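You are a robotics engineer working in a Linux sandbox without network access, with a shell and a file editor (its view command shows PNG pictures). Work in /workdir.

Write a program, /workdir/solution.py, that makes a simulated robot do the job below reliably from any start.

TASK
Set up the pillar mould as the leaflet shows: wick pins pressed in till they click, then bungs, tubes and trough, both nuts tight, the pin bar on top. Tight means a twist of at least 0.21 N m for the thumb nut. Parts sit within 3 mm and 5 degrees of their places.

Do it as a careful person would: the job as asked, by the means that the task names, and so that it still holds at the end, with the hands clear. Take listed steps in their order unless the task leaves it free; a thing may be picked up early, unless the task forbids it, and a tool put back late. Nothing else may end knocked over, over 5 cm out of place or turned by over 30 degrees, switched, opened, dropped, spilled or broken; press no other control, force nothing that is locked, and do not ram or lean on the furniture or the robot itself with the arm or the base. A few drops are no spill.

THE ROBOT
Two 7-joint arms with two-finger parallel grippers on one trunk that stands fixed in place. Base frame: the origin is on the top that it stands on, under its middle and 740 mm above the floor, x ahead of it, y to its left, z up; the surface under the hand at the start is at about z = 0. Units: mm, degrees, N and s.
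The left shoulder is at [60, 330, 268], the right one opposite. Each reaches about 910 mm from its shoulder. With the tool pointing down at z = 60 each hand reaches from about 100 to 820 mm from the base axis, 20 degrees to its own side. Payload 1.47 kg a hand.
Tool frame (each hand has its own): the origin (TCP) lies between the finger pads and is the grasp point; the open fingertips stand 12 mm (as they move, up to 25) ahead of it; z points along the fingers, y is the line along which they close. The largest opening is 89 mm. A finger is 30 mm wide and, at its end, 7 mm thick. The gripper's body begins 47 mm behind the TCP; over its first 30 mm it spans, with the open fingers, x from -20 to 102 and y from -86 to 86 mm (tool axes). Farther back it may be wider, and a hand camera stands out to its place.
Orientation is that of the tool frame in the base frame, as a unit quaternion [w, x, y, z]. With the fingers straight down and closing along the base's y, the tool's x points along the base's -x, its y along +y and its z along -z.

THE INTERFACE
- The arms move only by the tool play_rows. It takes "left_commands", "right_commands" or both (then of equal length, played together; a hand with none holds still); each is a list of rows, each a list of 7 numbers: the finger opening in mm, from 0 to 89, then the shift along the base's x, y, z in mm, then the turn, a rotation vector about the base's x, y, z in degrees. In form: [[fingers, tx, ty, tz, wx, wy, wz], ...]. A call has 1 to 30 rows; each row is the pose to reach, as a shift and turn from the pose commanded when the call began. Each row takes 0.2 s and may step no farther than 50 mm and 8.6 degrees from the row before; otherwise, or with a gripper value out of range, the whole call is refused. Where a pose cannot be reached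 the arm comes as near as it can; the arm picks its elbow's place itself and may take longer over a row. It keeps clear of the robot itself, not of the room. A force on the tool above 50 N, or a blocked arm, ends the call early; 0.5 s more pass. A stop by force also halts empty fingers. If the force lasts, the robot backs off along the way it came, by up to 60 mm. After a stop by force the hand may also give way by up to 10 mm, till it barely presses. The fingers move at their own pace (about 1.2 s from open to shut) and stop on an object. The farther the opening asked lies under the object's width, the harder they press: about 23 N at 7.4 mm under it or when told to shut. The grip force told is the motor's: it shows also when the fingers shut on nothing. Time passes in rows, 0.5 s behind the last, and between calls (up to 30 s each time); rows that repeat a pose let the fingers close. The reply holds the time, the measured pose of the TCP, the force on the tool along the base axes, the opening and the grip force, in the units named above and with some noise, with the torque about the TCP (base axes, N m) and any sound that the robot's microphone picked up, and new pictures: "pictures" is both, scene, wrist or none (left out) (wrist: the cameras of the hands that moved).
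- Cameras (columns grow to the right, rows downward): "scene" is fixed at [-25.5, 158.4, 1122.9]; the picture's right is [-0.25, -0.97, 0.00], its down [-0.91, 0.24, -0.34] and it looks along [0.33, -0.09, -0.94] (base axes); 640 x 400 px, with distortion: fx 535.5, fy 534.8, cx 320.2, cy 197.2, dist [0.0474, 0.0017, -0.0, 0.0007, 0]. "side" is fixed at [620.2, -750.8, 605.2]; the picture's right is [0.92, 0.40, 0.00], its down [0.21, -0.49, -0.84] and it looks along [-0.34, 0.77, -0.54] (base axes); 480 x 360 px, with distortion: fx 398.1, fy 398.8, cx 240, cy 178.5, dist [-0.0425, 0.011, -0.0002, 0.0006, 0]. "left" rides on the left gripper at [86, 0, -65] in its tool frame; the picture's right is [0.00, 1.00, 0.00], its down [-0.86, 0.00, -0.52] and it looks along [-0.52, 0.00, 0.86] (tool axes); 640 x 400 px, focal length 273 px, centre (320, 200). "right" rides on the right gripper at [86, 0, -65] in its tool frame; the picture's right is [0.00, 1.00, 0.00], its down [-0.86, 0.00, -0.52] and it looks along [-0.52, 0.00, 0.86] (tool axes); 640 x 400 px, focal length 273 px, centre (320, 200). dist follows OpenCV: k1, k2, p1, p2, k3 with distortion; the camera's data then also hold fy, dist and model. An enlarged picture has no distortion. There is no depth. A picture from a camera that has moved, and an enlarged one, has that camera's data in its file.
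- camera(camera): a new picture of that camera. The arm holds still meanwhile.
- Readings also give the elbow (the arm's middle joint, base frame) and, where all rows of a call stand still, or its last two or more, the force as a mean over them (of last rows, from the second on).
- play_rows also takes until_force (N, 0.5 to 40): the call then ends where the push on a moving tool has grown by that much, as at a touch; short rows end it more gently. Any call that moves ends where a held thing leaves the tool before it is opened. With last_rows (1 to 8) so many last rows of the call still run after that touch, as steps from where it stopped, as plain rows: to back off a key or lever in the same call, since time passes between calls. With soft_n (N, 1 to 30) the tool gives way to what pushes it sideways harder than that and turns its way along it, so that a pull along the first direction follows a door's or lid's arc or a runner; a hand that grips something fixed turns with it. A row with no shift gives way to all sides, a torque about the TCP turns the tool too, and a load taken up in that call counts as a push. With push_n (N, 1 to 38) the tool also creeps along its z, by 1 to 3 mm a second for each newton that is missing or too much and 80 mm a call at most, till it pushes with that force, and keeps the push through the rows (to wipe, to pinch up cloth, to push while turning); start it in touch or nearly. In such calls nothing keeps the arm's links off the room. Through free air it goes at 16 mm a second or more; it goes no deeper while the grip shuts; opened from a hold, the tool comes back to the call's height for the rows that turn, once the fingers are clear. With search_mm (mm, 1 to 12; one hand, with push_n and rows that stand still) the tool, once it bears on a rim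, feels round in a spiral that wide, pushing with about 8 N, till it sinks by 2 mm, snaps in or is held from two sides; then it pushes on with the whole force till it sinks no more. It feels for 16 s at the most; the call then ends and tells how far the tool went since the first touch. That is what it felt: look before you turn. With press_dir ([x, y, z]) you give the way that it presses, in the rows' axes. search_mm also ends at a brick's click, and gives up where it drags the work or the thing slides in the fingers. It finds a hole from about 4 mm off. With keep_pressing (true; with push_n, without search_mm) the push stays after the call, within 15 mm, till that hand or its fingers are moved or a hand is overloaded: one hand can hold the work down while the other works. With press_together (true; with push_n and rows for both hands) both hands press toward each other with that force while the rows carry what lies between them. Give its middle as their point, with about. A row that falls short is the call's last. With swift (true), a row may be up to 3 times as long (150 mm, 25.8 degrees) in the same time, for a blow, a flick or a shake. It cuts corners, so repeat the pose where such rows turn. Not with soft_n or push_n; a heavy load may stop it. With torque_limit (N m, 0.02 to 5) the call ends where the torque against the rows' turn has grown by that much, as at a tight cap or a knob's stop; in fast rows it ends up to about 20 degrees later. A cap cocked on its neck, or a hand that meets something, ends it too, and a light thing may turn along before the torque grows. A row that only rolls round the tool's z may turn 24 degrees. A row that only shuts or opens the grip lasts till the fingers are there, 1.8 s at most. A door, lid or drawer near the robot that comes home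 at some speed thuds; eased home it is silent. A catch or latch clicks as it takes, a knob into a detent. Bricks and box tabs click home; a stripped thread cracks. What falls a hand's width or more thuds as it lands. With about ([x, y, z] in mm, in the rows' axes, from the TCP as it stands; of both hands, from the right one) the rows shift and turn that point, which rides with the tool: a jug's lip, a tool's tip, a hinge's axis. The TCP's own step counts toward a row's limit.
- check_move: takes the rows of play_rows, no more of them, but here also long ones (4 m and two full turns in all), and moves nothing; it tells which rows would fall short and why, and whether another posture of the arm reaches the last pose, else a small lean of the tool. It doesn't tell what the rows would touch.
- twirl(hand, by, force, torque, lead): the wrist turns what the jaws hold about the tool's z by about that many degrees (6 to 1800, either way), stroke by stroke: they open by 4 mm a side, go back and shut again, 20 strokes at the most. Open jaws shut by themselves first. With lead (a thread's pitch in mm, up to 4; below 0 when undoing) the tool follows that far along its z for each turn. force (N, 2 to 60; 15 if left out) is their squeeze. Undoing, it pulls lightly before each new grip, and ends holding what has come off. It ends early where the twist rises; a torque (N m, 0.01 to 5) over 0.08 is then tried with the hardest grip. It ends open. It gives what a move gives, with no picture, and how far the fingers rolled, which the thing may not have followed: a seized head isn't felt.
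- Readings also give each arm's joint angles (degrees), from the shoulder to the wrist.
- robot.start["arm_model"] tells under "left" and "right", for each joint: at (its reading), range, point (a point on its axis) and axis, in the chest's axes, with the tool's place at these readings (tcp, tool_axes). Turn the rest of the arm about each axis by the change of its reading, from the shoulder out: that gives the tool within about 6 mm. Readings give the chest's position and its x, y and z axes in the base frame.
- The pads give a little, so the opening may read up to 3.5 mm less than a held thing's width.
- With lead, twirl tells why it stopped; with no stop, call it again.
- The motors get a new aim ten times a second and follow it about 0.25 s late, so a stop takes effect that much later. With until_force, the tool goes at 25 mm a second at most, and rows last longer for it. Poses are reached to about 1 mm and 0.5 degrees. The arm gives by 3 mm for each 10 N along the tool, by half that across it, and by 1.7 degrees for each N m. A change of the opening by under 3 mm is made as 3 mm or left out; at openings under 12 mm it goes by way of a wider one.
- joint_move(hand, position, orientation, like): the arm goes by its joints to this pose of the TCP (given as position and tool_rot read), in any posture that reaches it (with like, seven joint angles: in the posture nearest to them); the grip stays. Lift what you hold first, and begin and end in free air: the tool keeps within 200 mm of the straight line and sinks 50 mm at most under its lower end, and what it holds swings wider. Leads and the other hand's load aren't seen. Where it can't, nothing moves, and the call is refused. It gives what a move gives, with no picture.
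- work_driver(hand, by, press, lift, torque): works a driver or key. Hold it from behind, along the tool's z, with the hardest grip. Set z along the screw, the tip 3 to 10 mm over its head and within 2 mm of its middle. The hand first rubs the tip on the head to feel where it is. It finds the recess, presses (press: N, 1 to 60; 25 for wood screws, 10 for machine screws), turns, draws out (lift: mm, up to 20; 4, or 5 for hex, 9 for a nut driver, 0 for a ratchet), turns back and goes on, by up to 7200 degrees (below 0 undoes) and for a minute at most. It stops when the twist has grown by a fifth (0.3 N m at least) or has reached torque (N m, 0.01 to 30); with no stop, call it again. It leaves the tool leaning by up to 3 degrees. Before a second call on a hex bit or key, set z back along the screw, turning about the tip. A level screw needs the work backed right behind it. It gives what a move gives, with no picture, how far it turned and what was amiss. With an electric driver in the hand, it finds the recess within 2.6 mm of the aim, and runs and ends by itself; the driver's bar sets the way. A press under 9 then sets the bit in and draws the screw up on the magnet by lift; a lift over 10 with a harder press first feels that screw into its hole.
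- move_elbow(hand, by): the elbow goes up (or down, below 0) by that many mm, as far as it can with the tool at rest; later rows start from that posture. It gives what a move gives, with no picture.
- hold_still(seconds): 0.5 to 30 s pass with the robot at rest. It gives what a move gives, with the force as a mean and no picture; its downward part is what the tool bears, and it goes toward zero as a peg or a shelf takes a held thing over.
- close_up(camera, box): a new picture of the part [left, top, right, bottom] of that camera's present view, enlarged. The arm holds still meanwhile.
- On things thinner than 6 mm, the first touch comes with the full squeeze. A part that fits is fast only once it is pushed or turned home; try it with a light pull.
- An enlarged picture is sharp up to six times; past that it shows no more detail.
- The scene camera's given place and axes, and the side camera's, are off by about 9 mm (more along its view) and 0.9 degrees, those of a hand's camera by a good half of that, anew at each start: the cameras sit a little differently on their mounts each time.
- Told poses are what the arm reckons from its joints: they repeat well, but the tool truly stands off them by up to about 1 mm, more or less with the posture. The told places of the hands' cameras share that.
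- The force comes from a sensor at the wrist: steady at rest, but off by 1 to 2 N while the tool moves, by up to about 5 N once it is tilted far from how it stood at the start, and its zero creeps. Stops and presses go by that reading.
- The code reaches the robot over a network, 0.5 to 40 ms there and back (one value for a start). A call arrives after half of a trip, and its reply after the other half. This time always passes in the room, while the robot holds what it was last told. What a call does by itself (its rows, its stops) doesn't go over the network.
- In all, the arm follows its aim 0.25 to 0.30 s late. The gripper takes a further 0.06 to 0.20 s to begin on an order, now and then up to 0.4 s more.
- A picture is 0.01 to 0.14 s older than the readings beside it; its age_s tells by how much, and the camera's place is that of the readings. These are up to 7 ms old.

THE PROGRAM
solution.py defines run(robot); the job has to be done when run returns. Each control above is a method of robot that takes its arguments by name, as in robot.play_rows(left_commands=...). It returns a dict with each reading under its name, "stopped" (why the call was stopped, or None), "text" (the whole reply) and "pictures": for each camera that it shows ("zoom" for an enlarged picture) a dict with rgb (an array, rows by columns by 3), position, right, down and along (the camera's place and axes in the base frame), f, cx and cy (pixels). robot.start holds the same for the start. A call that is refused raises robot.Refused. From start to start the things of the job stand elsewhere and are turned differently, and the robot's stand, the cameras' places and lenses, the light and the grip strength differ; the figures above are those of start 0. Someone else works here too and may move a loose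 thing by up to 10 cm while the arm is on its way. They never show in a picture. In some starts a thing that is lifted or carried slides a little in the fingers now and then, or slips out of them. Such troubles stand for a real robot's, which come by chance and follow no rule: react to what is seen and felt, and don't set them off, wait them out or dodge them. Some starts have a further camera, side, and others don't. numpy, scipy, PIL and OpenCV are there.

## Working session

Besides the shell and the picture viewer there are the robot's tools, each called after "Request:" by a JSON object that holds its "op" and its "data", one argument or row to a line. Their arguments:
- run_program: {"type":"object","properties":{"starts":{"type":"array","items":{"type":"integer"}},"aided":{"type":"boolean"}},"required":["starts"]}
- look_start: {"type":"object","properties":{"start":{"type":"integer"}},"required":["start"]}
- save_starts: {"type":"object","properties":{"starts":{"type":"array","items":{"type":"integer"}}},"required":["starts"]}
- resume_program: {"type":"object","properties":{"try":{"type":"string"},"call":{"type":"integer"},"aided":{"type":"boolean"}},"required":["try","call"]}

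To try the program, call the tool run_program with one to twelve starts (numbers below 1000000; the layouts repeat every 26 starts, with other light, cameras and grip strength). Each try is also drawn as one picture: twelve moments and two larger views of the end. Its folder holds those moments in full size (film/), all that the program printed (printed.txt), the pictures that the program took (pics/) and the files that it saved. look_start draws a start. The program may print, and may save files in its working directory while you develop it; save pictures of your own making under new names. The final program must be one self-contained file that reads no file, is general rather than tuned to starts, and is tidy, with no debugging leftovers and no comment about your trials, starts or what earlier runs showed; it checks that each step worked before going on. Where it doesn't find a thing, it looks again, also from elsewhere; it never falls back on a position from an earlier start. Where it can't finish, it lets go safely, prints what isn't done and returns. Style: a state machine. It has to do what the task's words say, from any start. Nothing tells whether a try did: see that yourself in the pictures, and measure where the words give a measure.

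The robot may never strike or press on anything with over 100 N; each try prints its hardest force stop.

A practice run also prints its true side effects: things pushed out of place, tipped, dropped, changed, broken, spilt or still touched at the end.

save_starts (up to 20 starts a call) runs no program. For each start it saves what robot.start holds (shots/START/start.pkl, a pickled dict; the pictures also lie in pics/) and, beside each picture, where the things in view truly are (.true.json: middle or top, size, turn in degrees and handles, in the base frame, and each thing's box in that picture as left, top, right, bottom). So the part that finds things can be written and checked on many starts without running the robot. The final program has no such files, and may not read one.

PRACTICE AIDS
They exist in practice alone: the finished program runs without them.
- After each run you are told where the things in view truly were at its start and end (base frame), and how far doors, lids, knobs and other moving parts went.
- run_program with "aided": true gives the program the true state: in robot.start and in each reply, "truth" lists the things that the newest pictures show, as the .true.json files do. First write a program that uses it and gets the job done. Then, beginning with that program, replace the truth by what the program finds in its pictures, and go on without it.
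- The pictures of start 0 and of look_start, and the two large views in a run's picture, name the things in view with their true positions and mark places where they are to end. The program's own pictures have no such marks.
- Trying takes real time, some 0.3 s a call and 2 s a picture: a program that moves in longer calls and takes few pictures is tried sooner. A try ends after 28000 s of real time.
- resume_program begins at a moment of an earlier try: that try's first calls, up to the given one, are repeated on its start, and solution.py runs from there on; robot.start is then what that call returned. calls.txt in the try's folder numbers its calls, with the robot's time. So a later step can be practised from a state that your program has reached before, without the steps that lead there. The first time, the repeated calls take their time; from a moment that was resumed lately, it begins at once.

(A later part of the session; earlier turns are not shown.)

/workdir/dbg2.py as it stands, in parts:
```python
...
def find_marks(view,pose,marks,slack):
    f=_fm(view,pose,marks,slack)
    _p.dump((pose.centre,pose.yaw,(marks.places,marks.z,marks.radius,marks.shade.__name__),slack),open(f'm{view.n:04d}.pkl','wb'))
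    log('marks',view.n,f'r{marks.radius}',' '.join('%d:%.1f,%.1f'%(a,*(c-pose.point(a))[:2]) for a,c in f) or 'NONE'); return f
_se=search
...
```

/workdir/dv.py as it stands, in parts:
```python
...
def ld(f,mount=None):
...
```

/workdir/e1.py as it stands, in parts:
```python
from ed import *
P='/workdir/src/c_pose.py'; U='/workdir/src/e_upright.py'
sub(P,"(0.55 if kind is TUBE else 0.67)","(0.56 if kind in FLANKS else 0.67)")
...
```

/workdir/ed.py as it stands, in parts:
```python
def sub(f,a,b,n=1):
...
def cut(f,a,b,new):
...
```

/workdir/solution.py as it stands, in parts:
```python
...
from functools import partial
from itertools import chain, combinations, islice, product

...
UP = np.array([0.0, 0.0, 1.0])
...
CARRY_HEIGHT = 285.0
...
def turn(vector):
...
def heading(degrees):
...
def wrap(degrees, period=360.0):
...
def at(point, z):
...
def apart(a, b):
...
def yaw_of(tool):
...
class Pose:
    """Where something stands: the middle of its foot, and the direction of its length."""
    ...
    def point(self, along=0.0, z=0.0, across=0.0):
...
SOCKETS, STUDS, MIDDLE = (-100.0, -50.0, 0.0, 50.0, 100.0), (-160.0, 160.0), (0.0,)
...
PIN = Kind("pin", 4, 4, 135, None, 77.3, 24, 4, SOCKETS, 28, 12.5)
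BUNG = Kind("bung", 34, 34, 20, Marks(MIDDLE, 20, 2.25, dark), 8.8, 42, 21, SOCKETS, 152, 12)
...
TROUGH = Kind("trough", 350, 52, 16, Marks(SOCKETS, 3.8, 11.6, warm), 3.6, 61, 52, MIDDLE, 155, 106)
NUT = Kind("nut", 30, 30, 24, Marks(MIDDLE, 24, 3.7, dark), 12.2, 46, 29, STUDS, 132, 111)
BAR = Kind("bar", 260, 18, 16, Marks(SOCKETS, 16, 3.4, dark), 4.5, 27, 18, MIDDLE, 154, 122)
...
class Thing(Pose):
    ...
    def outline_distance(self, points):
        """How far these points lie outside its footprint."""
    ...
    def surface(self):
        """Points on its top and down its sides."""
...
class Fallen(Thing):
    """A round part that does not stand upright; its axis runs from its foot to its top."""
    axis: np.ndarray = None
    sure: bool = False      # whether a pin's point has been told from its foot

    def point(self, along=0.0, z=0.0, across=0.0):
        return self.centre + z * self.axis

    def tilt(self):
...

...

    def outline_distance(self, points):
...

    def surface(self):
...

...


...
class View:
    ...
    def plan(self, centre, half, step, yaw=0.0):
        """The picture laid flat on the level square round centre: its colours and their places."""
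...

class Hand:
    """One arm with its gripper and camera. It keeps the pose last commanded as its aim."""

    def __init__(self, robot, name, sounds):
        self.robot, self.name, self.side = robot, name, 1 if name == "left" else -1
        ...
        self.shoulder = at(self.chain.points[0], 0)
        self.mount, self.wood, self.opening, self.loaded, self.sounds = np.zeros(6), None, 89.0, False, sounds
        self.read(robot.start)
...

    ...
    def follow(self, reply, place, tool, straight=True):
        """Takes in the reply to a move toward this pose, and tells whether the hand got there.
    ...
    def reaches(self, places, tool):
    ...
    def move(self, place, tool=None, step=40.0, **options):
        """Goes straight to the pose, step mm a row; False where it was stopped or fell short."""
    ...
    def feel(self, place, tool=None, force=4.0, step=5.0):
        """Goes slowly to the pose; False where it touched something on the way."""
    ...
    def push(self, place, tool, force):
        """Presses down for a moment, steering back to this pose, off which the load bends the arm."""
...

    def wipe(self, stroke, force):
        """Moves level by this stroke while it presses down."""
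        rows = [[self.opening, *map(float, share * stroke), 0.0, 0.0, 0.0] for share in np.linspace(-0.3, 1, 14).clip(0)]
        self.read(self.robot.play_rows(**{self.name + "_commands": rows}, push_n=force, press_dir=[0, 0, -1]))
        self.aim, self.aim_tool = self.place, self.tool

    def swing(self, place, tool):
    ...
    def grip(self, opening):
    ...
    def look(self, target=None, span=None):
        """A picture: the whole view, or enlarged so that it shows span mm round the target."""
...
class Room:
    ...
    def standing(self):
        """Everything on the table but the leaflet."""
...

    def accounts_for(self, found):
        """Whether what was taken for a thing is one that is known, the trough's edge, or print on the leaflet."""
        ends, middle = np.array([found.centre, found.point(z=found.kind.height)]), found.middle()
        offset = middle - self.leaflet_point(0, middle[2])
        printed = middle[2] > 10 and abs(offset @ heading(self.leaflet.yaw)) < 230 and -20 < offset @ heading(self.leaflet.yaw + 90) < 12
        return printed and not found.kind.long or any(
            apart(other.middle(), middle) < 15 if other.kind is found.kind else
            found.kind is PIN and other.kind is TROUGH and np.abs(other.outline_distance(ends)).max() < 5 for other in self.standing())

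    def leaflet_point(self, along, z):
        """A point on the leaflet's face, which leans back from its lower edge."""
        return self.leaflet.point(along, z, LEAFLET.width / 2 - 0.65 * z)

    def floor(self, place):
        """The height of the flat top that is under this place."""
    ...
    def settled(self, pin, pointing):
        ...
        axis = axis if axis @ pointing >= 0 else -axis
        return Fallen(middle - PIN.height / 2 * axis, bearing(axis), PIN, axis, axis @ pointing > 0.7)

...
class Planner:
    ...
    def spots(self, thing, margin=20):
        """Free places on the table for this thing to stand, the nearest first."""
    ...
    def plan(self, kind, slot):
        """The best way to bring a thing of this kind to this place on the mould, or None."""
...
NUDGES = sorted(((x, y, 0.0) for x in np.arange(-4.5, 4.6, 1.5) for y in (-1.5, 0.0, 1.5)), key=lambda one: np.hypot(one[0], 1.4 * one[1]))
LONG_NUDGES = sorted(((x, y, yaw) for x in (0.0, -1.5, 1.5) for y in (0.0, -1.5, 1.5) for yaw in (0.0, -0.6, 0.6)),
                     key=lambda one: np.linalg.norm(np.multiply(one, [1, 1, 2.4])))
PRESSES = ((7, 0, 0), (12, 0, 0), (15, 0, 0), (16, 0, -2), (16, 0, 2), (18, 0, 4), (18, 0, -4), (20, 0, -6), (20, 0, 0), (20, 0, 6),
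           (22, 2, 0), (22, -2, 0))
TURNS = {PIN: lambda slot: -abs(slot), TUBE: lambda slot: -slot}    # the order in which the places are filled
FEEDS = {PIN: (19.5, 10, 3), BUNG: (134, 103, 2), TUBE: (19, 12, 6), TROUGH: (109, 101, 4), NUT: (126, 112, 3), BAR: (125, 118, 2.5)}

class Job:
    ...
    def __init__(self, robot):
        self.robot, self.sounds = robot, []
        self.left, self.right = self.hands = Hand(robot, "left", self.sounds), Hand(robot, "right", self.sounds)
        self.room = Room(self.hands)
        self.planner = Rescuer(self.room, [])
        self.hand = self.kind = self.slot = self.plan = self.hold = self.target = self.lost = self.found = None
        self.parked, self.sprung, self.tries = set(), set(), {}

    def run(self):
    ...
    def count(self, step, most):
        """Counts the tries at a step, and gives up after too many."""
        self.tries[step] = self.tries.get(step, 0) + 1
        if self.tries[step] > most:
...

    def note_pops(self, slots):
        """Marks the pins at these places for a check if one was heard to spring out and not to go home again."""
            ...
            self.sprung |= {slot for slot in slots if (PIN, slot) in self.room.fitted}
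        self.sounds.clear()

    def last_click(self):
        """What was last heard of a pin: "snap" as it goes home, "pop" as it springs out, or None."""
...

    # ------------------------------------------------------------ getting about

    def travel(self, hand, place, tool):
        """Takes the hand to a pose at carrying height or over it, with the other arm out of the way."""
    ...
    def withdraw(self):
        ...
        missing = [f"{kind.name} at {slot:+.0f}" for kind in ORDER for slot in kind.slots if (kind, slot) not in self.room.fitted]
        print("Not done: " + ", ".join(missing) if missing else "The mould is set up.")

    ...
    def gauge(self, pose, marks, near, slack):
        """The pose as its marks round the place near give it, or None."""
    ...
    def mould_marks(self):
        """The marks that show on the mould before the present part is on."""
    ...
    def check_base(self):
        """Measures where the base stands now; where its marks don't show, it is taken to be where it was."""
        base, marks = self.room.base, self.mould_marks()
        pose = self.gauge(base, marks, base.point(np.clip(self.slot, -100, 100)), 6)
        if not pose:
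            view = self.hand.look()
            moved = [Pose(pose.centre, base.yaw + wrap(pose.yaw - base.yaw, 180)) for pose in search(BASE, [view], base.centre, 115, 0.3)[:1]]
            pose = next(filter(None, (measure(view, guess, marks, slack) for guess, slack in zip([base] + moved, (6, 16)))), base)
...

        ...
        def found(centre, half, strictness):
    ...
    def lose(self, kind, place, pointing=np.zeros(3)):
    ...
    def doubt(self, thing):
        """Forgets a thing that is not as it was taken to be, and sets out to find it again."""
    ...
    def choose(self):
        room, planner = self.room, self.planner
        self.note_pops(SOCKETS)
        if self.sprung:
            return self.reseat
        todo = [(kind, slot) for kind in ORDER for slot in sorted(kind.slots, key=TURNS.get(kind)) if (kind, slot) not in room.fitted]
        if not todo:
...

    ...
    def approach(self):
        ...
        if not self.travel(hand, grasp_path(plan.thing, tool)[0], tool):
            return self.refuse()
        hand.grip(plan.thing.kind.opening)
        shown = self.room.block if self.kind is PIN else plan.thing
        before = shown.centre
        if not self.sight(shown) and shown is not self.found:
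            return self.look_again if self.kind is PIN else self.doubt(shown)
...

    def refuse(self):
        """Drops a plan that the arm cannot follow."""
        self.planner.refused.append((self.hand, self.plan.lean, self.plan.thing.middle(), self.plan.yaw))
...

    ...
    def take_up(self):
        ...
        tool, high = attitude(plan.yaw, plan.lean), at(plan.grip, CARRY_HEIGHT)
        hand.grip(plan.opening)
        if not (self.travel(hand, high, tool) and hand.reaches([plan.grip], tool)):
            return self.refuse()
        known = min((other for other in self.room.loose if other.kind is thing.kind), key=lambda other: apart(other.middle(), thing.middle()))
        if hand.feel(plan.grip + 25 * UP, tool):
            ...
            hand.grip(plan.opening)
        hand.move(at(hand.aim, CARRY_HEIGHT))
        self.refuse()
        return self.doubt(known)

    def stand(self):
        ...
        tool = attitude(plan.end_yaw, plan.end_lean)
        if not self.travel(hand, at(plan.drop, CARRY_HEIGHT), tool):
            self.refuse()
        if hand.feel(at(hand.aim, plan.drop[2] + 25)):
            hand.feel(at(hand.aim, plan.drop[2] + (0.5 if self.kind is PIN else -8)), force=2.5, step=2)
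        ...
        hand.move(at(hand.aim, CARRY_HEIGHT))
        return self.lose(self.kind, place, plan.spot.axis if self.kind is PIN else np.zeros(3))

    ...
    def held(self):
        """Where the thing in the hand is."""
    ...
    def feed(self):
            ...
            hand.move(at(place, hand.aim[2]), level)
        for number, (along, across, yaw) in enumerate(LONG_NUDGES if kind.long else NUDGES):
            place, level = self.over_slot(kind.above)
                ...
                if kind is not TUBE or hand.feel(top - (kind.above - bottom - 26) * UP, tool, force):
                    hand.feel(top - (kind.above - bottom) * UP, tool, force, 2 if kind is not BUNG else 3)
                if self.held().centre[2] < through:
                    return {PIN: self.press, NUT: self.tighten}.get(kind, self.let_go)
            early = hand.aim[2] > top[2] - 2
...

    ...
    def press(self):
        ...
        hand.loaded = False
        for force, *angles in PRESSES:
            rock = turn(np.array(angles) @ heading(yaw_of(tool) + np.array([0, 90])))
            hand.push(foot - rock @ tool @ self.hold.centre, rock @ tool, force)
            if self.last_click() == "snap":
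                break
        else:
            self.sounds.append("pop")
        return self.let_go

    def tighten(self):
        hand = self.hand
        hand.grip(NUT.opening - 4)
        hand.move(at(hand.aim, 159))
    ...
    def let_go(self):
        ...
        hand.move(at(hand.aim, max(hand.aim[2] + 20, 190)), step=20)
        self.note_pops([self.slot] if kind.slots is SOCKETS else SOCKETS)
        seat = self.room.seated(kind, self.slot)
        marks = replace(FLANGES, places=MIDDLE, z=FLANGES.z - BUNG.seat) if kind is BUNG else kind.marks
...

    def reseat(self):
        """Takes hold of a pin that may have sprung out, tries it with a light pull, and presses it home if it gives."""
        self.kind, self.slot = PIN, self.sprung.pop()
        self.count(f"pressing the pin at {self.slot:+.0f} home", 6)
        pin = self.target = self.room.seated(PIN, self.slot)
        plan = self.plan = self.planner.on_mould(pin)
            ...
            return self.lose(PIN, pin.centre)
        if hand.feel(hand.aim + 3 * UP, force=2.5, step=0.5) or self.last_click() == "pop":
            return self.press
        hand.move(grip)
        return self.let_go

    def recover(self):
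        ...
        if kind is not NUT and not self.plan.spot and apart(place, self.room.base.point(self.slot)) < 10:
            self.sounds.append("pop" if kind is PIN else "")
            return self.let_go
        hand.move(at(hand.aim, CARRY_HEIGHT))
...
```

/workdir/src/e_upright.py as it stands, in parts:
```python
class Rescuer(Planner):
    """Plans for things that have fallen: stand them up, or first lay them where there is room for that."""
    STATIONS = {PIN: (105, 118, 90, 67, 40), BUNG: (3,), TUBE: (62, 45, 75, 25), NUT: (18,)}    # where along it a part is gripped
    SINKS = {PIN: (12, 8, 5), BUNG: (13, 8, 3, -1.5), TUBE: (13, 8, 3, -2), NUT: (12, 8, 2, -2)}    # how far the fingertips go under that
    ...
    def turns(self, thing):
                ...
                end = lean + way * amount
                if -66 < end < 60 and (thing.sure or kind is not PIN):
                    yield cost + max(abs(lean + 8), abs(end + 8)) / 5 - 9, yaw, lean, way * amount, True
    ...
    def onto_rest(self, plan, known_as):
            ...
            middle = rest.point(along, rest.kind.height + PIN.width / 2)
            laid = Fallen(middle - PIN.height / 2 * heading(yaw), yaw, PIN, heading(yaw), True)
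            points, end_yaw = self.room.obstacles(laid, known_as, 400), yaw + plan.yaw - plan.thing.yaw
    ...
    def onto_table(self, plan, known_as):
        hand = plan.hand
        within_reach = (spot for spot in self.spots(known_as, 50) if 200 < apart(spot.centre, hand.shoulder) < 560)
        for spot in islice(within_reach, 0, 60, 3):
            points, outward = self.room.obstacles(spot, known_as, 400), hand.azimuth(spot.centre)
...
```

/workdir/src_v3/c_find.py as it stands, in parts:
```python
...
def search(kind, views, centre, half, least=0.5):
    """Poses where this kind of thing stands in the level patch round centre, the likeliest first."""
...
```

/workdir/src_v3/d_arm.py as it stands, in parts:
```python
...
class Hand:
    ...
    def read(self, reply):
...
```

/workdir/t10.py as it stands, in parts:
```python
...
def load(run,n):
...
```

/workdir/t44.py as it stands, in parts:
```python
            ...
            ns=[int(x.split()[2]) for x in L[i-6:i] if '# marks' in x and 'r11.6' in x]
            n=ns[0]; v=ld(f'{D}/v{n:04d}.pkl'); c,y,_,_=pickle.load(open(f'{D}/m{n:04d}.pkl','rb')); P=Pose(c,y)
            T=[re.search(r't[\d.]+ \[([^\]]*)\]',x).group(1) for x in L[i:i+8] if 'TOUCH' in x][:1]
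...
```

```bash
cd /workdir; grep -h -E "NOTE (drop|natural|failed|no plan)" runs/047*/spy.txt | cut -c1-150; echo; for d in runs/03[5-9]* runs/04* runs/05*; do ./brief.sh $(basename $d) 2>/dev/null | grep -E "LEFT@" | awk -v d=$(basename $d) '{print d, $2}' ; done | sort | uniq -c | awk '{k[$3]+=$1} END{for(i in k) print i,k[i]}'
```

```text
   # NOTE no plan trough
   # NOTE drop bar [ 392.2 -125.2  255.8] [([394.0, -125.0, 8.0], -88.0, 0)]
   # NOTE no plan trough
   # NOTE no plan bar
   # NOTE no plan trough
   # NOTE no plan bar
   # NOTE drop trough [158.1  80.1 260. ] [([158.0, 80.0, 8.0], -77.0, 0)]
   # NOTE drop bar [418.6 230.4 255.2] [([440.0, 231.0, 8.0], 93.0, 180)]
   # NOTE drop trough [486.2 233.4 259.2] [([482.0, 233.0, 8.0], -91.0, 0)]
   # NOTE no plan bar
   # NOTE no plan trough
   # NOTE no plan bar
   # NOTE drop trough [463.9 -92.8 259.4] [([469.0, -95.0, 25.0], -94.0, 5)]
   # NOTE failed hunt
   # NOTE no plan trough
   # NOTE no plan bar
   # NOTE no plan trough
   # NOTE no plan bar

bung 10
THUD@79 1
trough 4
nut 4
{variant 1
tube 9
pin 18
bar 1
```

```bash
cd /workdir; python3 - <<'F'
import glob,re
# where, in the carry, natural slips were noticed
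for D in sorted(glob.glob('runs/03[5-9]*')+glob.glob('runs/04*')+glob.glob('runs/05*')):
    try: L=open(D+'/spy.txt').read().split('\n')
    except: continue
    kind=None;tg=None
    for i,l in enumerate(L):
        if '# PLAN' in l: kind=l.split()[2]; pl=l.split()
        m=re.match(r'(\d+) (\w+) \w.* t([\d.]+) \[([^\]]*)\]',l)
        if m and 'left the tool' in l:
            prev=[x for x in L[max(0,i-12):i] if re.match(r'\d+ (play|joint)',x)]
            z=[re.search(r't([\d.]+) \[([^\]]*)\]',x) for x in prev]; z=[(float(a.group(1)),[float(v) for v in a.group(2).split(',')]) for a in z if a]
            low=[t for t,p in z if p[2]<120][-1:] 
            print(D[5:],kind,m.group(2),m.group(4),'from',pl[5],pl[6],'dt %.1f'%(float(m.group(3))-low[0]) if low else '')
F
```

```text
036_start28 pin joint_ 381.7, 223.2, 287.7 from (257.0 405.3 dt 5.8
036_start41 pin joint_ 260.0, -20.6, 280.9 from (131.9 105.4 dt 6.2
038_start28 bung play_r 187.3, 502.0, 199.5 from (96.5 473.5 dt 11.0
038_start28 tube play_r 336.3, -71.7, 128.9 from (336.0 -71.5 dt 1.2
038_start28 tube play_r 505.4, -118.4, 129.2 from (505.5 -118.0 dt 1.6
038_start28 tube play_r 377.4, -145.9, 143.6 from (376.5 -146.5 dt 2.0
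038_start32 pin play_r 281.0, 584.1, 180.0 from (280.8 584.2 dt 2.0
038_start32 nut play_r 140.9, -21.6, 266.2 from (86.5 -21.0 dt 1.6
038_start39 trough play_r 218.9, 94.8, 284.9 from (228.0 79.0 dt 2.8
038_start41 tube joint_ 341.1, -231.8, 285.1 from (307.8 -370.2 dt 5.2
038_start41 trough play_r 224.2, -143.0, 72.5 from (222.0 -144.0 dt 0.5
038_start47 pin joint_ 334.9, 17.3, 284.8 from (186.0 295.0 dt 7.7
038_start47 pin play_r 332.9, 120.2, 260.9 from (163.8 372.0 dt 11.6
038_start51 trough play_r 135.0, 43.1, 284.8 from (135.3 43.0 dt 1.8
039_start62 None play_r 375.7, -180.9, 132.4 from (135.3 43.0 dt 1.9
040_start59 pin joint_ 443.4, 25.2, 370.7 from (279.0 51.2 dt 4.1
041_start64 pin play_r 324.0, 285.6, 30.8 from (298.8 176.8 dt 2.2
041_start64 pin play_r 332.3, 281.2, 31.0 from (309.3 172.2 dt 1.9
041_start64 pin play_r 340.6, 294.9, 28.0 from (305.4 182.1 dt 2.2
041_start64 pin play_r 377.6, 257.4, 28.0 from (321.0 219.6 dt 2.2
043_start0 pin play_r 220.7, 398.6, 72.0 from (237.5 243.1 dt 0.9
043_start0 pin play_r 215.6, 388.5, 54.8 from (237.5 243.1 dt 1.9
044_start0 None play_r 395.1, 598.3, 27.9 from (237.5 243.1 dt 2.4
044_start0 None play_r 389.8, 595.5, 45.7 from (237.5 243.1 dt 1.1
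044_start0 None play_r 390.4, 596.3, 46.2 from (237.5 243.1 dt 0.9
045_start59 pin play_r 316.6, 155.9, 55.0 from (279.0 51.2 dt 1.3
046_start54 nut play_r 384.6, -210.9, 250.8 from (386.0 -215.5 dt 6.7
048_start39 trough play_r 219.1, 94.7, 157.4 from (228.0 79.0 dt 8.0
048_start39 nut play_r 336.0, -291.8, 285.4 from (247.0 -248.5 dt 2.8
049_start70 pin play_r 478.0, 171.8, 51.3 from (474.9 299.7 dt 1.0
049_start71 bung play_r 429.1, 67.6, 284.9 from (497.0 258.0 dt 3.5
049_start71 bung play_r 309.8, -512.1, 164.7 from (310.8 -511.9 dt 1.0
049_start71 tube play_r 417.7, -518.0, 285.2 from (417.0 -516.5 dt 3.1
049_start72 bar play_r 427.2, -28.6, 208.8 from (429.0 -27.0 dt 1.3
049_start72 tube play_r 134.8, -60.6, 285.4 from (133.1 -58.8 dt 2.8
049_start72 tube play_r 145.5, -70.3, 234.1 from (144.9 -61.4 dt 12.3
049_start72 nut play_r 251.8, -398.4, 248.6 from (202.0 -411.5 dt 1.4
051_start102 bung joint_ 387.5, 323.2, 284.8 from (290.0 565.5 dt 3.5
051_start102 bung joint_ 352.7, 196.6, 286.8 from (516.3 -265.0 dt 3.7
051_start86 bung play_r 291.5, -61.5, 189.9 from (342.9 302.3 dt 9.8
051_start86 tube play_r 303.6, -383.6, 128.6 from (304.5 -383.5 dt 1.3
051_start86 tube play_r 261.2, -218.5, 269.3 from (216.0 -293.5 
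051_start88 pin play_r 204.7, 29.2, 71.1 from (212.3 -48.1 dt 1.2
051_start88 pin play_r 216.6, 10.5, 69.0 from (221.3 -56.8 dt 1.0
051_start88 pin play_r 209.4, 20.0, 70.8 from (214.8 -56.9 dt 1.3
051_start90 pin joint_ 388.0, 265.6, 281.9 from (239.9 372.4 dt 6.6
051_start92 bung joint_ 451.4, 286.1, 284.4 from (443.0 467.5 dt 3.2
051_start92 bung play_r 525.8, -230.0, 57.7 from (523.0 -231.1 dt 12.8
051_start92 bung play_r 201.3, 218.5, 187.7 from (160.6 288.3 dt 1.4
051_start92 bung play_r 157.4, -67.2, 285.2 from (124.2 -58.2 dt 2.9
051_start97 pin play_r 329.8, -85.0, 172.2 from (269.6 205.1 
```

```bash
cd /workdir; rm -rf src_v4; cp -r src src_v4; cat > p1.py <<'F'
from ed import *
P='/workdir/src/c_pose.py'; U='/workdir/src/e_upright.py'
# ---- ledger of clicks
sub(D,'''class Hand:
''','''class Ear:
    """Keeps count of the pins that are home by their sounds: a snap as one goes in, a pop as one springs out."""

    def __init__(self):
        self.home, self.last = 0, None

    def hear(self, text):
        for self.last in re.findall(r"snap|pop", " ".join(re.findall(r"heard: (.*)", text))):
            self.home += 1 if self.last == "snap" else -1


class Hand:
''')
sub(D,"def __init__(self, robot, name, sounds):","def __init__(self, robot, name, ear):")
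sub(D,"self.loaded, self.sounds = np.zeros(6), None, 89.0, False, sounds","self.loaded, self.ear = np.zeros(6), None, 89.0, False, ear")
sub(D,'''        self.sounds += re.findall(r"\\w+", " ".join(re.findall(r"heard: (.*)", self.text)))
''','''        self.ear.hear(self.text)
''')
sub(D,'''    def wipe(self, stroke, force):
        """Moves level by this stroke while it presses down."""
        rows = [[self.opening, *map(float, share * stroke), 0.0, 0.0, 0.0] for share in np.linspace(-0.3, 1, 14).clip(0)]
        self.read(self.robot.play_rows(**{self.name + "_commands": rows}, push_n=force, press_dir=[0, 0, -1]))
        self.aim, self.aim_tool = self.place, self.tool
''','''    def wipe(self, stroke, force, **options):
        """Moves level by this stroke while it presses down."""
        shares = np.r_[0, 0, np.linspace(0, 1, int(np.clip(np.linalg.norm(stroke) / 2.5, 2, 28)))]
        rows = [[self.opening, *map(float, share * stroke), 0.0, 0.0, 0.0] for share in shares]
        self.read(self.robot.play_rows(**{self.name + "_commands": rows}, push_n=force, press_dir=[0, 0, -1], **options))
        self.aim, self.aim_tool = self.place, self.tool
''')
sub(J,'''        self.robot, self.sounds = robot, []
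        self.left, self.right = self.hands = Hand(robot, "left", self.sounds), Hand(robot, "right", self.sounds)
''','''        self.robot, self.ear = robot, Ear()
        self.left, self.right = self.hands = Hand(robot, "left", self.ear), Hand(robot, "right", self.ear)
''')
sub(J,'''        self.parked, self.sprung, self.tries = set(), set(), {}
''','''        self.parked, self.tries, self.pressed = set(), Counter(), Counter()
        self.nudges = {kind: cycle(LONG_NUDGES) for kind in (TROUGH, BAR)}
''')
sub(J,"self.tries[step] = self.tries.get(step, 0) + 1","self.tries[step] += 1")
cut(J,"    def note_pops(self, slots):","    # ------------------------------------------------------------ getting about",'''    def doubtful_pins(self):
        """The places of the pins on the mould, as long as not all of them have been heard to be home."""
        slots = [slot for kind, slot in self.room.fitted if kind is PIN]
        if self.ear.home >= len(slots):
            self.pressed.clear()
            return []
        return sorted(slots, key=lambda slot: (self.pressed[slot], abs(slot - self.slot)))

''')
sub(J,'''        print("Not done: "''','''        missing += ["a pin is not clicked in"] * bool(self.doubtful_pins())
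        print("Not done: "''')
sub(J,'''        self.note_pops(SOCKETS)
        if self.sprung:
            return self.reseat
''','''        if any(self.pressed[slot] < 3 for slot in self.doubtful_pins()):
            return self.reseat
''')
sub(J,'''        self.note_pops(SOCKETS)
        if kind.long:
''','''        self.ear.last = None
        if kind.long:
''')
sub(J,"enumerate(LONG_NUDGES if kind.long else NUDGES):","enumerate(islice(self.nudges.get(kind, NUDGES), len(LONG_NUDGES))):")
sub(J,'''                if self.held().centre[2] < through:
''','''                if kind is NUT and self.held().centre[2] > through:
                    hand.wipe(np.zeros(3), 9, search_mm=4)
                if self.held().centre[2] < through:
''')
sub(J,'''        for force, *angles in PRESSES:
            rock = turn(np.array(angles) @ heading(yaw_of(tool) + np.array([0, 90])))
            hand.push(foot - rock @ tool @ self.hold.centre, rock @ tool, force)
            if self.last_click() == "snap":
                break
        else:
            self.sounds.append("pop")
        return self.let_go
''','''        for force, *angles in PRESSES:
            if not (any(angles) and (BAR, 0.0) in self.room.fitted):
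                rock = turn(np.array(angles) @ heading(yaw_of(tool) + np.array([0, 90])))
                hand.push(foot - rock @ tool @ self.hold.centre, rock @ tool, force)
            if self.ear.last == "snap":
                break
        return self.let_go
''')
sub(J,'''                return self.let_go
            hand.move(at(hand.aim, max(hand.aim[2], 153.5)))
''','''                return self.let_go
            if hand.gap < NUT.gap / 2:
                return self.lose(NUT, hand.place)
            hand.move(at(hand.aim, max(hand.aim[2], 153.5)))
''')
sub(J,'''        self.note_pops([self.slot] if kind.slots is SOCKETS else SOCKETS)
''','')
sub(J,'''        """Takes hold of a pin that may have sprung out, tries it with a light pull, and presses it home if it gives."""
        self.kind, self.slot = PIN, self.sprung.pop()
        self.count(f"pressing the pin at {self.slot:+.0f} home", 6)
''','''        """Takes hold of the pin that is likeliest to have sprung out, to press it home again."""
        self.kind, self.slot = PIN, self.doubtful_pins()[0]
        self.pressed[self.slot] += 1
        self.count(f"pressing the pin at {self.slot:+.0f} home", 12)
''')
sub(J,'''        self.sounds.clear()
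        hand.grip(0)
''','''        self.ear.last = None
        hand.grip(0)
''')
sub(J,'''        if hand.feel(hand.aim + 3 * UP, force=2.5, step=0.5) or self.last_click() == "pop":
            return self.press
        hand.move(grip)
        return self.let_go
''','''        return self.press
''')
sub(J,'''            self.sounds.append("pop" if kind is PIN else "")
''','')
sub(J,"BUNG: (134, 103, 2)","BUNG: (135.5, 132, 2)")
sub(J,"NUT: (126, 112, 3)","NUT: (122, 112, 3)")
sub(J,"hand.feel(top - (kind.above - bottom) * UP, tool, force, 2 if kind is not BUNG else 3)","hand.feel(top - (kind.above - bottom) * UP, tool, force, 2)")
sub(A,"from itertools import chain, combinations, islice, product","from itertools import chain, combinations, cycle, islice, product")
# ---- the base, seen from elsewhere
sub(J,'''        base, marks = self.room.base, self.mould_marks()
        pose = self.gauge(base, marks, base.point(np.clip(self.slot, -100, 100)), 6)
        if not pose:
            view = self.hand.look()
''','''        hand, base, marks = self.hand, self.room.base, self.mould_marks()
        pose = self.gauge(base, marks, base.point(np.clip(self.slot, -100, 100)), 6)
        if not pose:
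            if self.kind is NUT:    # from over a stud the fingers may hide the trough
                hand.move(at(hand.aim, 240))
                hand.move(at(base.point(self.slot / 5), 240))
            view = hand.look()
''')
# ---- evidence of a pin's pointing
sub(A,"    sure: bool = False      # whether a pin's point has been told from its foot","    sure: float = 0.0       # from 0 to 1: how well a pin's point has been told from its foot")
sub(E,"PIN, axis, axis @ pointing > 0.7)","PIN, axis, min(axis @ pointing, 1.0))")
sub(U,"(thing.sure or kind is not PIN)","(thing.sure > 0.7 or kind is not PIN)")
sub(U,"heading(yaw), True)","heading(yaw), 1.0)")
sub(J,"plan.spot.axis if self.kind is PIN else np.zeros(3))","plan.thing.sure * plan.spot.axis if self.kind is PIN else np.zeros(3))")
# ---- never the same rescue twice
sub(J,'''        hand.grip(plan.opening)
        if not (self.travel(hand, high, tool) and hand.reaches([plan.grip], tool)):
            return self.refuse()
''','''        self.refuse()
        hand.grip(plan.opening)
        if not (self.travel(hand, high, tool) and hand.reaches([plan.grip], tool)):
            return self.choose
''')
sub(J,'''        hand.move(at(hand.aim, CARRY_HEIGHT))
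        self.refuse()
        return self.doubt(known)''','''        hand.move(at(hand.aim, CARRY_HEIGHT))
        return self.doubt(known)''')
sub(J,'''        if not self.travel(hand, at(plan.drop, CARRY_HEIGHT), tool):
            self.refuse()
''','''        self.travel(hand, at(plan.drop, CARRY_HEIGHT), tool)
''')
sub(J,'''"""Drops a plan that the arm cannot follow."""''','''"""Rules out the present plan for the future: the arm cannot follow it, or it is to be tried only once."""''')
sub(U,'''        within_reach = (spot for spot in self.spots(known_as, 50) if 200 < apart(spot.centre, hand.shoulder) < 560)
''','''        tried = [where for _, _, where, _ in self.refused] + [known_as.middle()]
        within_reach = (spot for spot in self.spots(known_as, 50) if 200 < apart(spot.centre, hand.shoulder) < 560
                        and (plan.tipping or min(apart(spot.centre, where) for where in tried) > 70))
''')
sub(U,"PIN: (105, 118, 90, 67, 40)","PIN: (105, 118, 90, 67, 40, 25, 12)")
# ---- false sightings
cut(E,"    def accounts_for(self, found):","    def leaflet_point",'''    def accounts_for(self, found):
        """Whether what was taken for a thing is one that is known, the trough's rim, print on the leaflet, or rests on nothing."""
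        others, middle = self.standing(), found.middle()
        offset = middle - self.leaflet_point(0, middle[2])
        printed = middle[2] > 10 and abs(offset @ heading(self.leaflet.yaw)) < 230 and -20 < offset @ heading(self.leaflet.yaw + 90) < 12
        rim = found.kind is PIN and 7 < middle[2] < 17 and self.base.outline_distance(middle) > 0 and any(
            other.kind is TROUGH and other.outline_distance(middle) < 20 and abs(wrap(other.yaw - found.yaw, 180)) < 12 for other in others)
        under = found.surface() if isinstance(found, Fallen) else found.surface() * [1, 1, 0] + found.centre[2] * UP
        borne = under[:, 2].min() < 7 or any(((other.outline_distance(under) < 14) & (under[:, 2] < other.surface()[:, 2].max() + 7)).any()
                                             for other in others)
        known = any(other.kind is found.kind and apart(other.middle(), middle) < 15 for other in others)
        return known or rim or not borne or printed and not found.kind.long

''')
F
python3 p1.py && sed -i 's/getattr(t,.sure.,False))/getattr(t,"sure",0.0))/' dbg2.py && ./build.sh && python3 -m pyflakes solution.py 2>/dev/null | head; cat > t46.py <<'F'
from dv import *
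D='runs/051_start94'; L=open(D+'/spy.txt').read().split('\n'); k=0
for i,l in enumerate(L):
    if '# marks' in l and 'r11.6' in l and any('TOUCH' in x and 'until=4 ' in x for x in L[i-3:i]):
        n=int(l.split()[2]); v=ld(f'{D}/v{n:04d}.pkl'); c,y,_,_=pickle.load(open(f'{D}/m{n:04d}.pkl','rb')); P=Pose(c,y)
        print(n,*[' '.join('%d:%.1f,%.1f'%(a,*(cc-P.point(a))[:2]) for a,cc in find_marks(v,P,replace(TROUGH.marks,shade=sh),6)) or 'NONE' for sh in (warm,dark)],sep=' | '); k+=1
        if k>14: break
F
timeout 100 python3 t46.py
```

```text
750 | -50:-1.0,0.6 | -50:0.0,0.7
783 | -50:-1.2,1.5 0:-0.1,0.4 | NONE
787 | -50:-0.9,1.5 | 0:-0.0,-4.7
818 | 50:-0.5,-5.4 | -50:-0.2,1.3
851 | -50:0.2,0.7 0:-0.0,0.2 | -50:-0.2,0.7
855 | -50:-0.9,1.0 | -50:-0.3,1.1
888 | 0:-0.3,0.1 | -50:-0.2,1.2
922 | 0:-0.1,0.3 | -50:-0.5,1.3
926 | -50:-1.1,1.4 0:0.3,0.3 | NONE
930 | NONE | -50:-0.4,1.3
962 | -50:0.5,1.5 | -50:-0.3,1.5
993 | 0:0.2,0.3 | -50:-0.2,0.3
997 | 0:-0.0,0.3 | -50:-0.4,0.6
1001 | NONE | -50:-0.5,1.3
1033 | 0:-0.1,-0.0 | -50:-0.2,1.1
```

```bash
cd /workdir; ls; wc -l src/*.py; cat build.sh mkfull.sh mkexp.sh
```

```text
b.sh
base.py
brief.sh
build.sh
dbg.py
dbg2.py
dev.py
dv.py
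e1.py
e2.py
ed.py
exp.py
fallen.pkl
inject.txt
kin.py
last_exp.txt
lib.py
m.png
messy.pkl
messy_by_clock.pkl
mkexp.sh
mkfull.sh
mkmulti.sh
mont.py
mounts.pkl
o1.txt
o2.txt
p1.py
pics
pincases.pkl
pinposes.pkl
q1.png
q13.png
runs
shots
show.sh
snap.py
solution.py
src
src_v1
src_v2
src_v3
src_v4
start0
t1.py
t10.py
t11.py
t12.py
t13.py
t14.py
t15.py
t16.py
t17.py
t18.py
t19.py
t2.py
t20.py
t21.py
t22.py
t23.py
t24.py
t25.py
t26.py
t27.py
t28.py
t29.py
t3.py
t30.py
t31.py
t32.py
t33.py
t34.py
t35.py
t36.py
t37.py
t38.py
t39.py
t4.py
t40.py
t41.py
t42.py
t43.py
t44.py
t45.py
t46.py
t5.py
t6.py
t7.py
t8.py
t9.py
truth.py
until.txt
vis0.py
vv.py
   212 src/a_geometry.py
   152 src/b_view.py
   111 src/c_find.py
   180 src/c_pose.py
   194 src/d_arm.py
   360 src/e_room.py
   172 src/e_upright.py
   630 src/f_job.py
  2011 total
#!/bin/bash
# build.sh [snapshot.pkl]  -> solution.py with the debugging harness;  build.sh final -> clean
cd /workdir; cat src/[a-z]_*.py > solution.py
[ "$1" = final ] && exit
cat dbg2.py >> solution.py
python3 -c "import sys; print('RESUME =', repr(open(sys.argv[1],'rb').read()) if len(sys.argv)>1 else None)" $1 >> solution.py
#!/bin/bash
# mkfull.sh < body : an experiment from the start; body defines exp(job)
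./build.sh; cat until.txt >> solution.py; tee last_exp.txt >> solution.py; cat >> solution.py <<'F'
def run(robot):
    job=Job(Spy(robot)); exp(job); log('END real %.0f'%(_t.time()-job.robot.t0))
F
#!/bin/bash
# mkexp.sh snapshot.pkl < body : an experiment on top of the program; body defines exp(job)
./build.sh $1; cat until.txt >> solution.py; tee last_exp.txt >> solution.py; cat >> solution.py <<'F'
def run(robot):
    job=Job(Spy(robot)); restore(job,_p.loads(RESUME)); exp(job)
F
```

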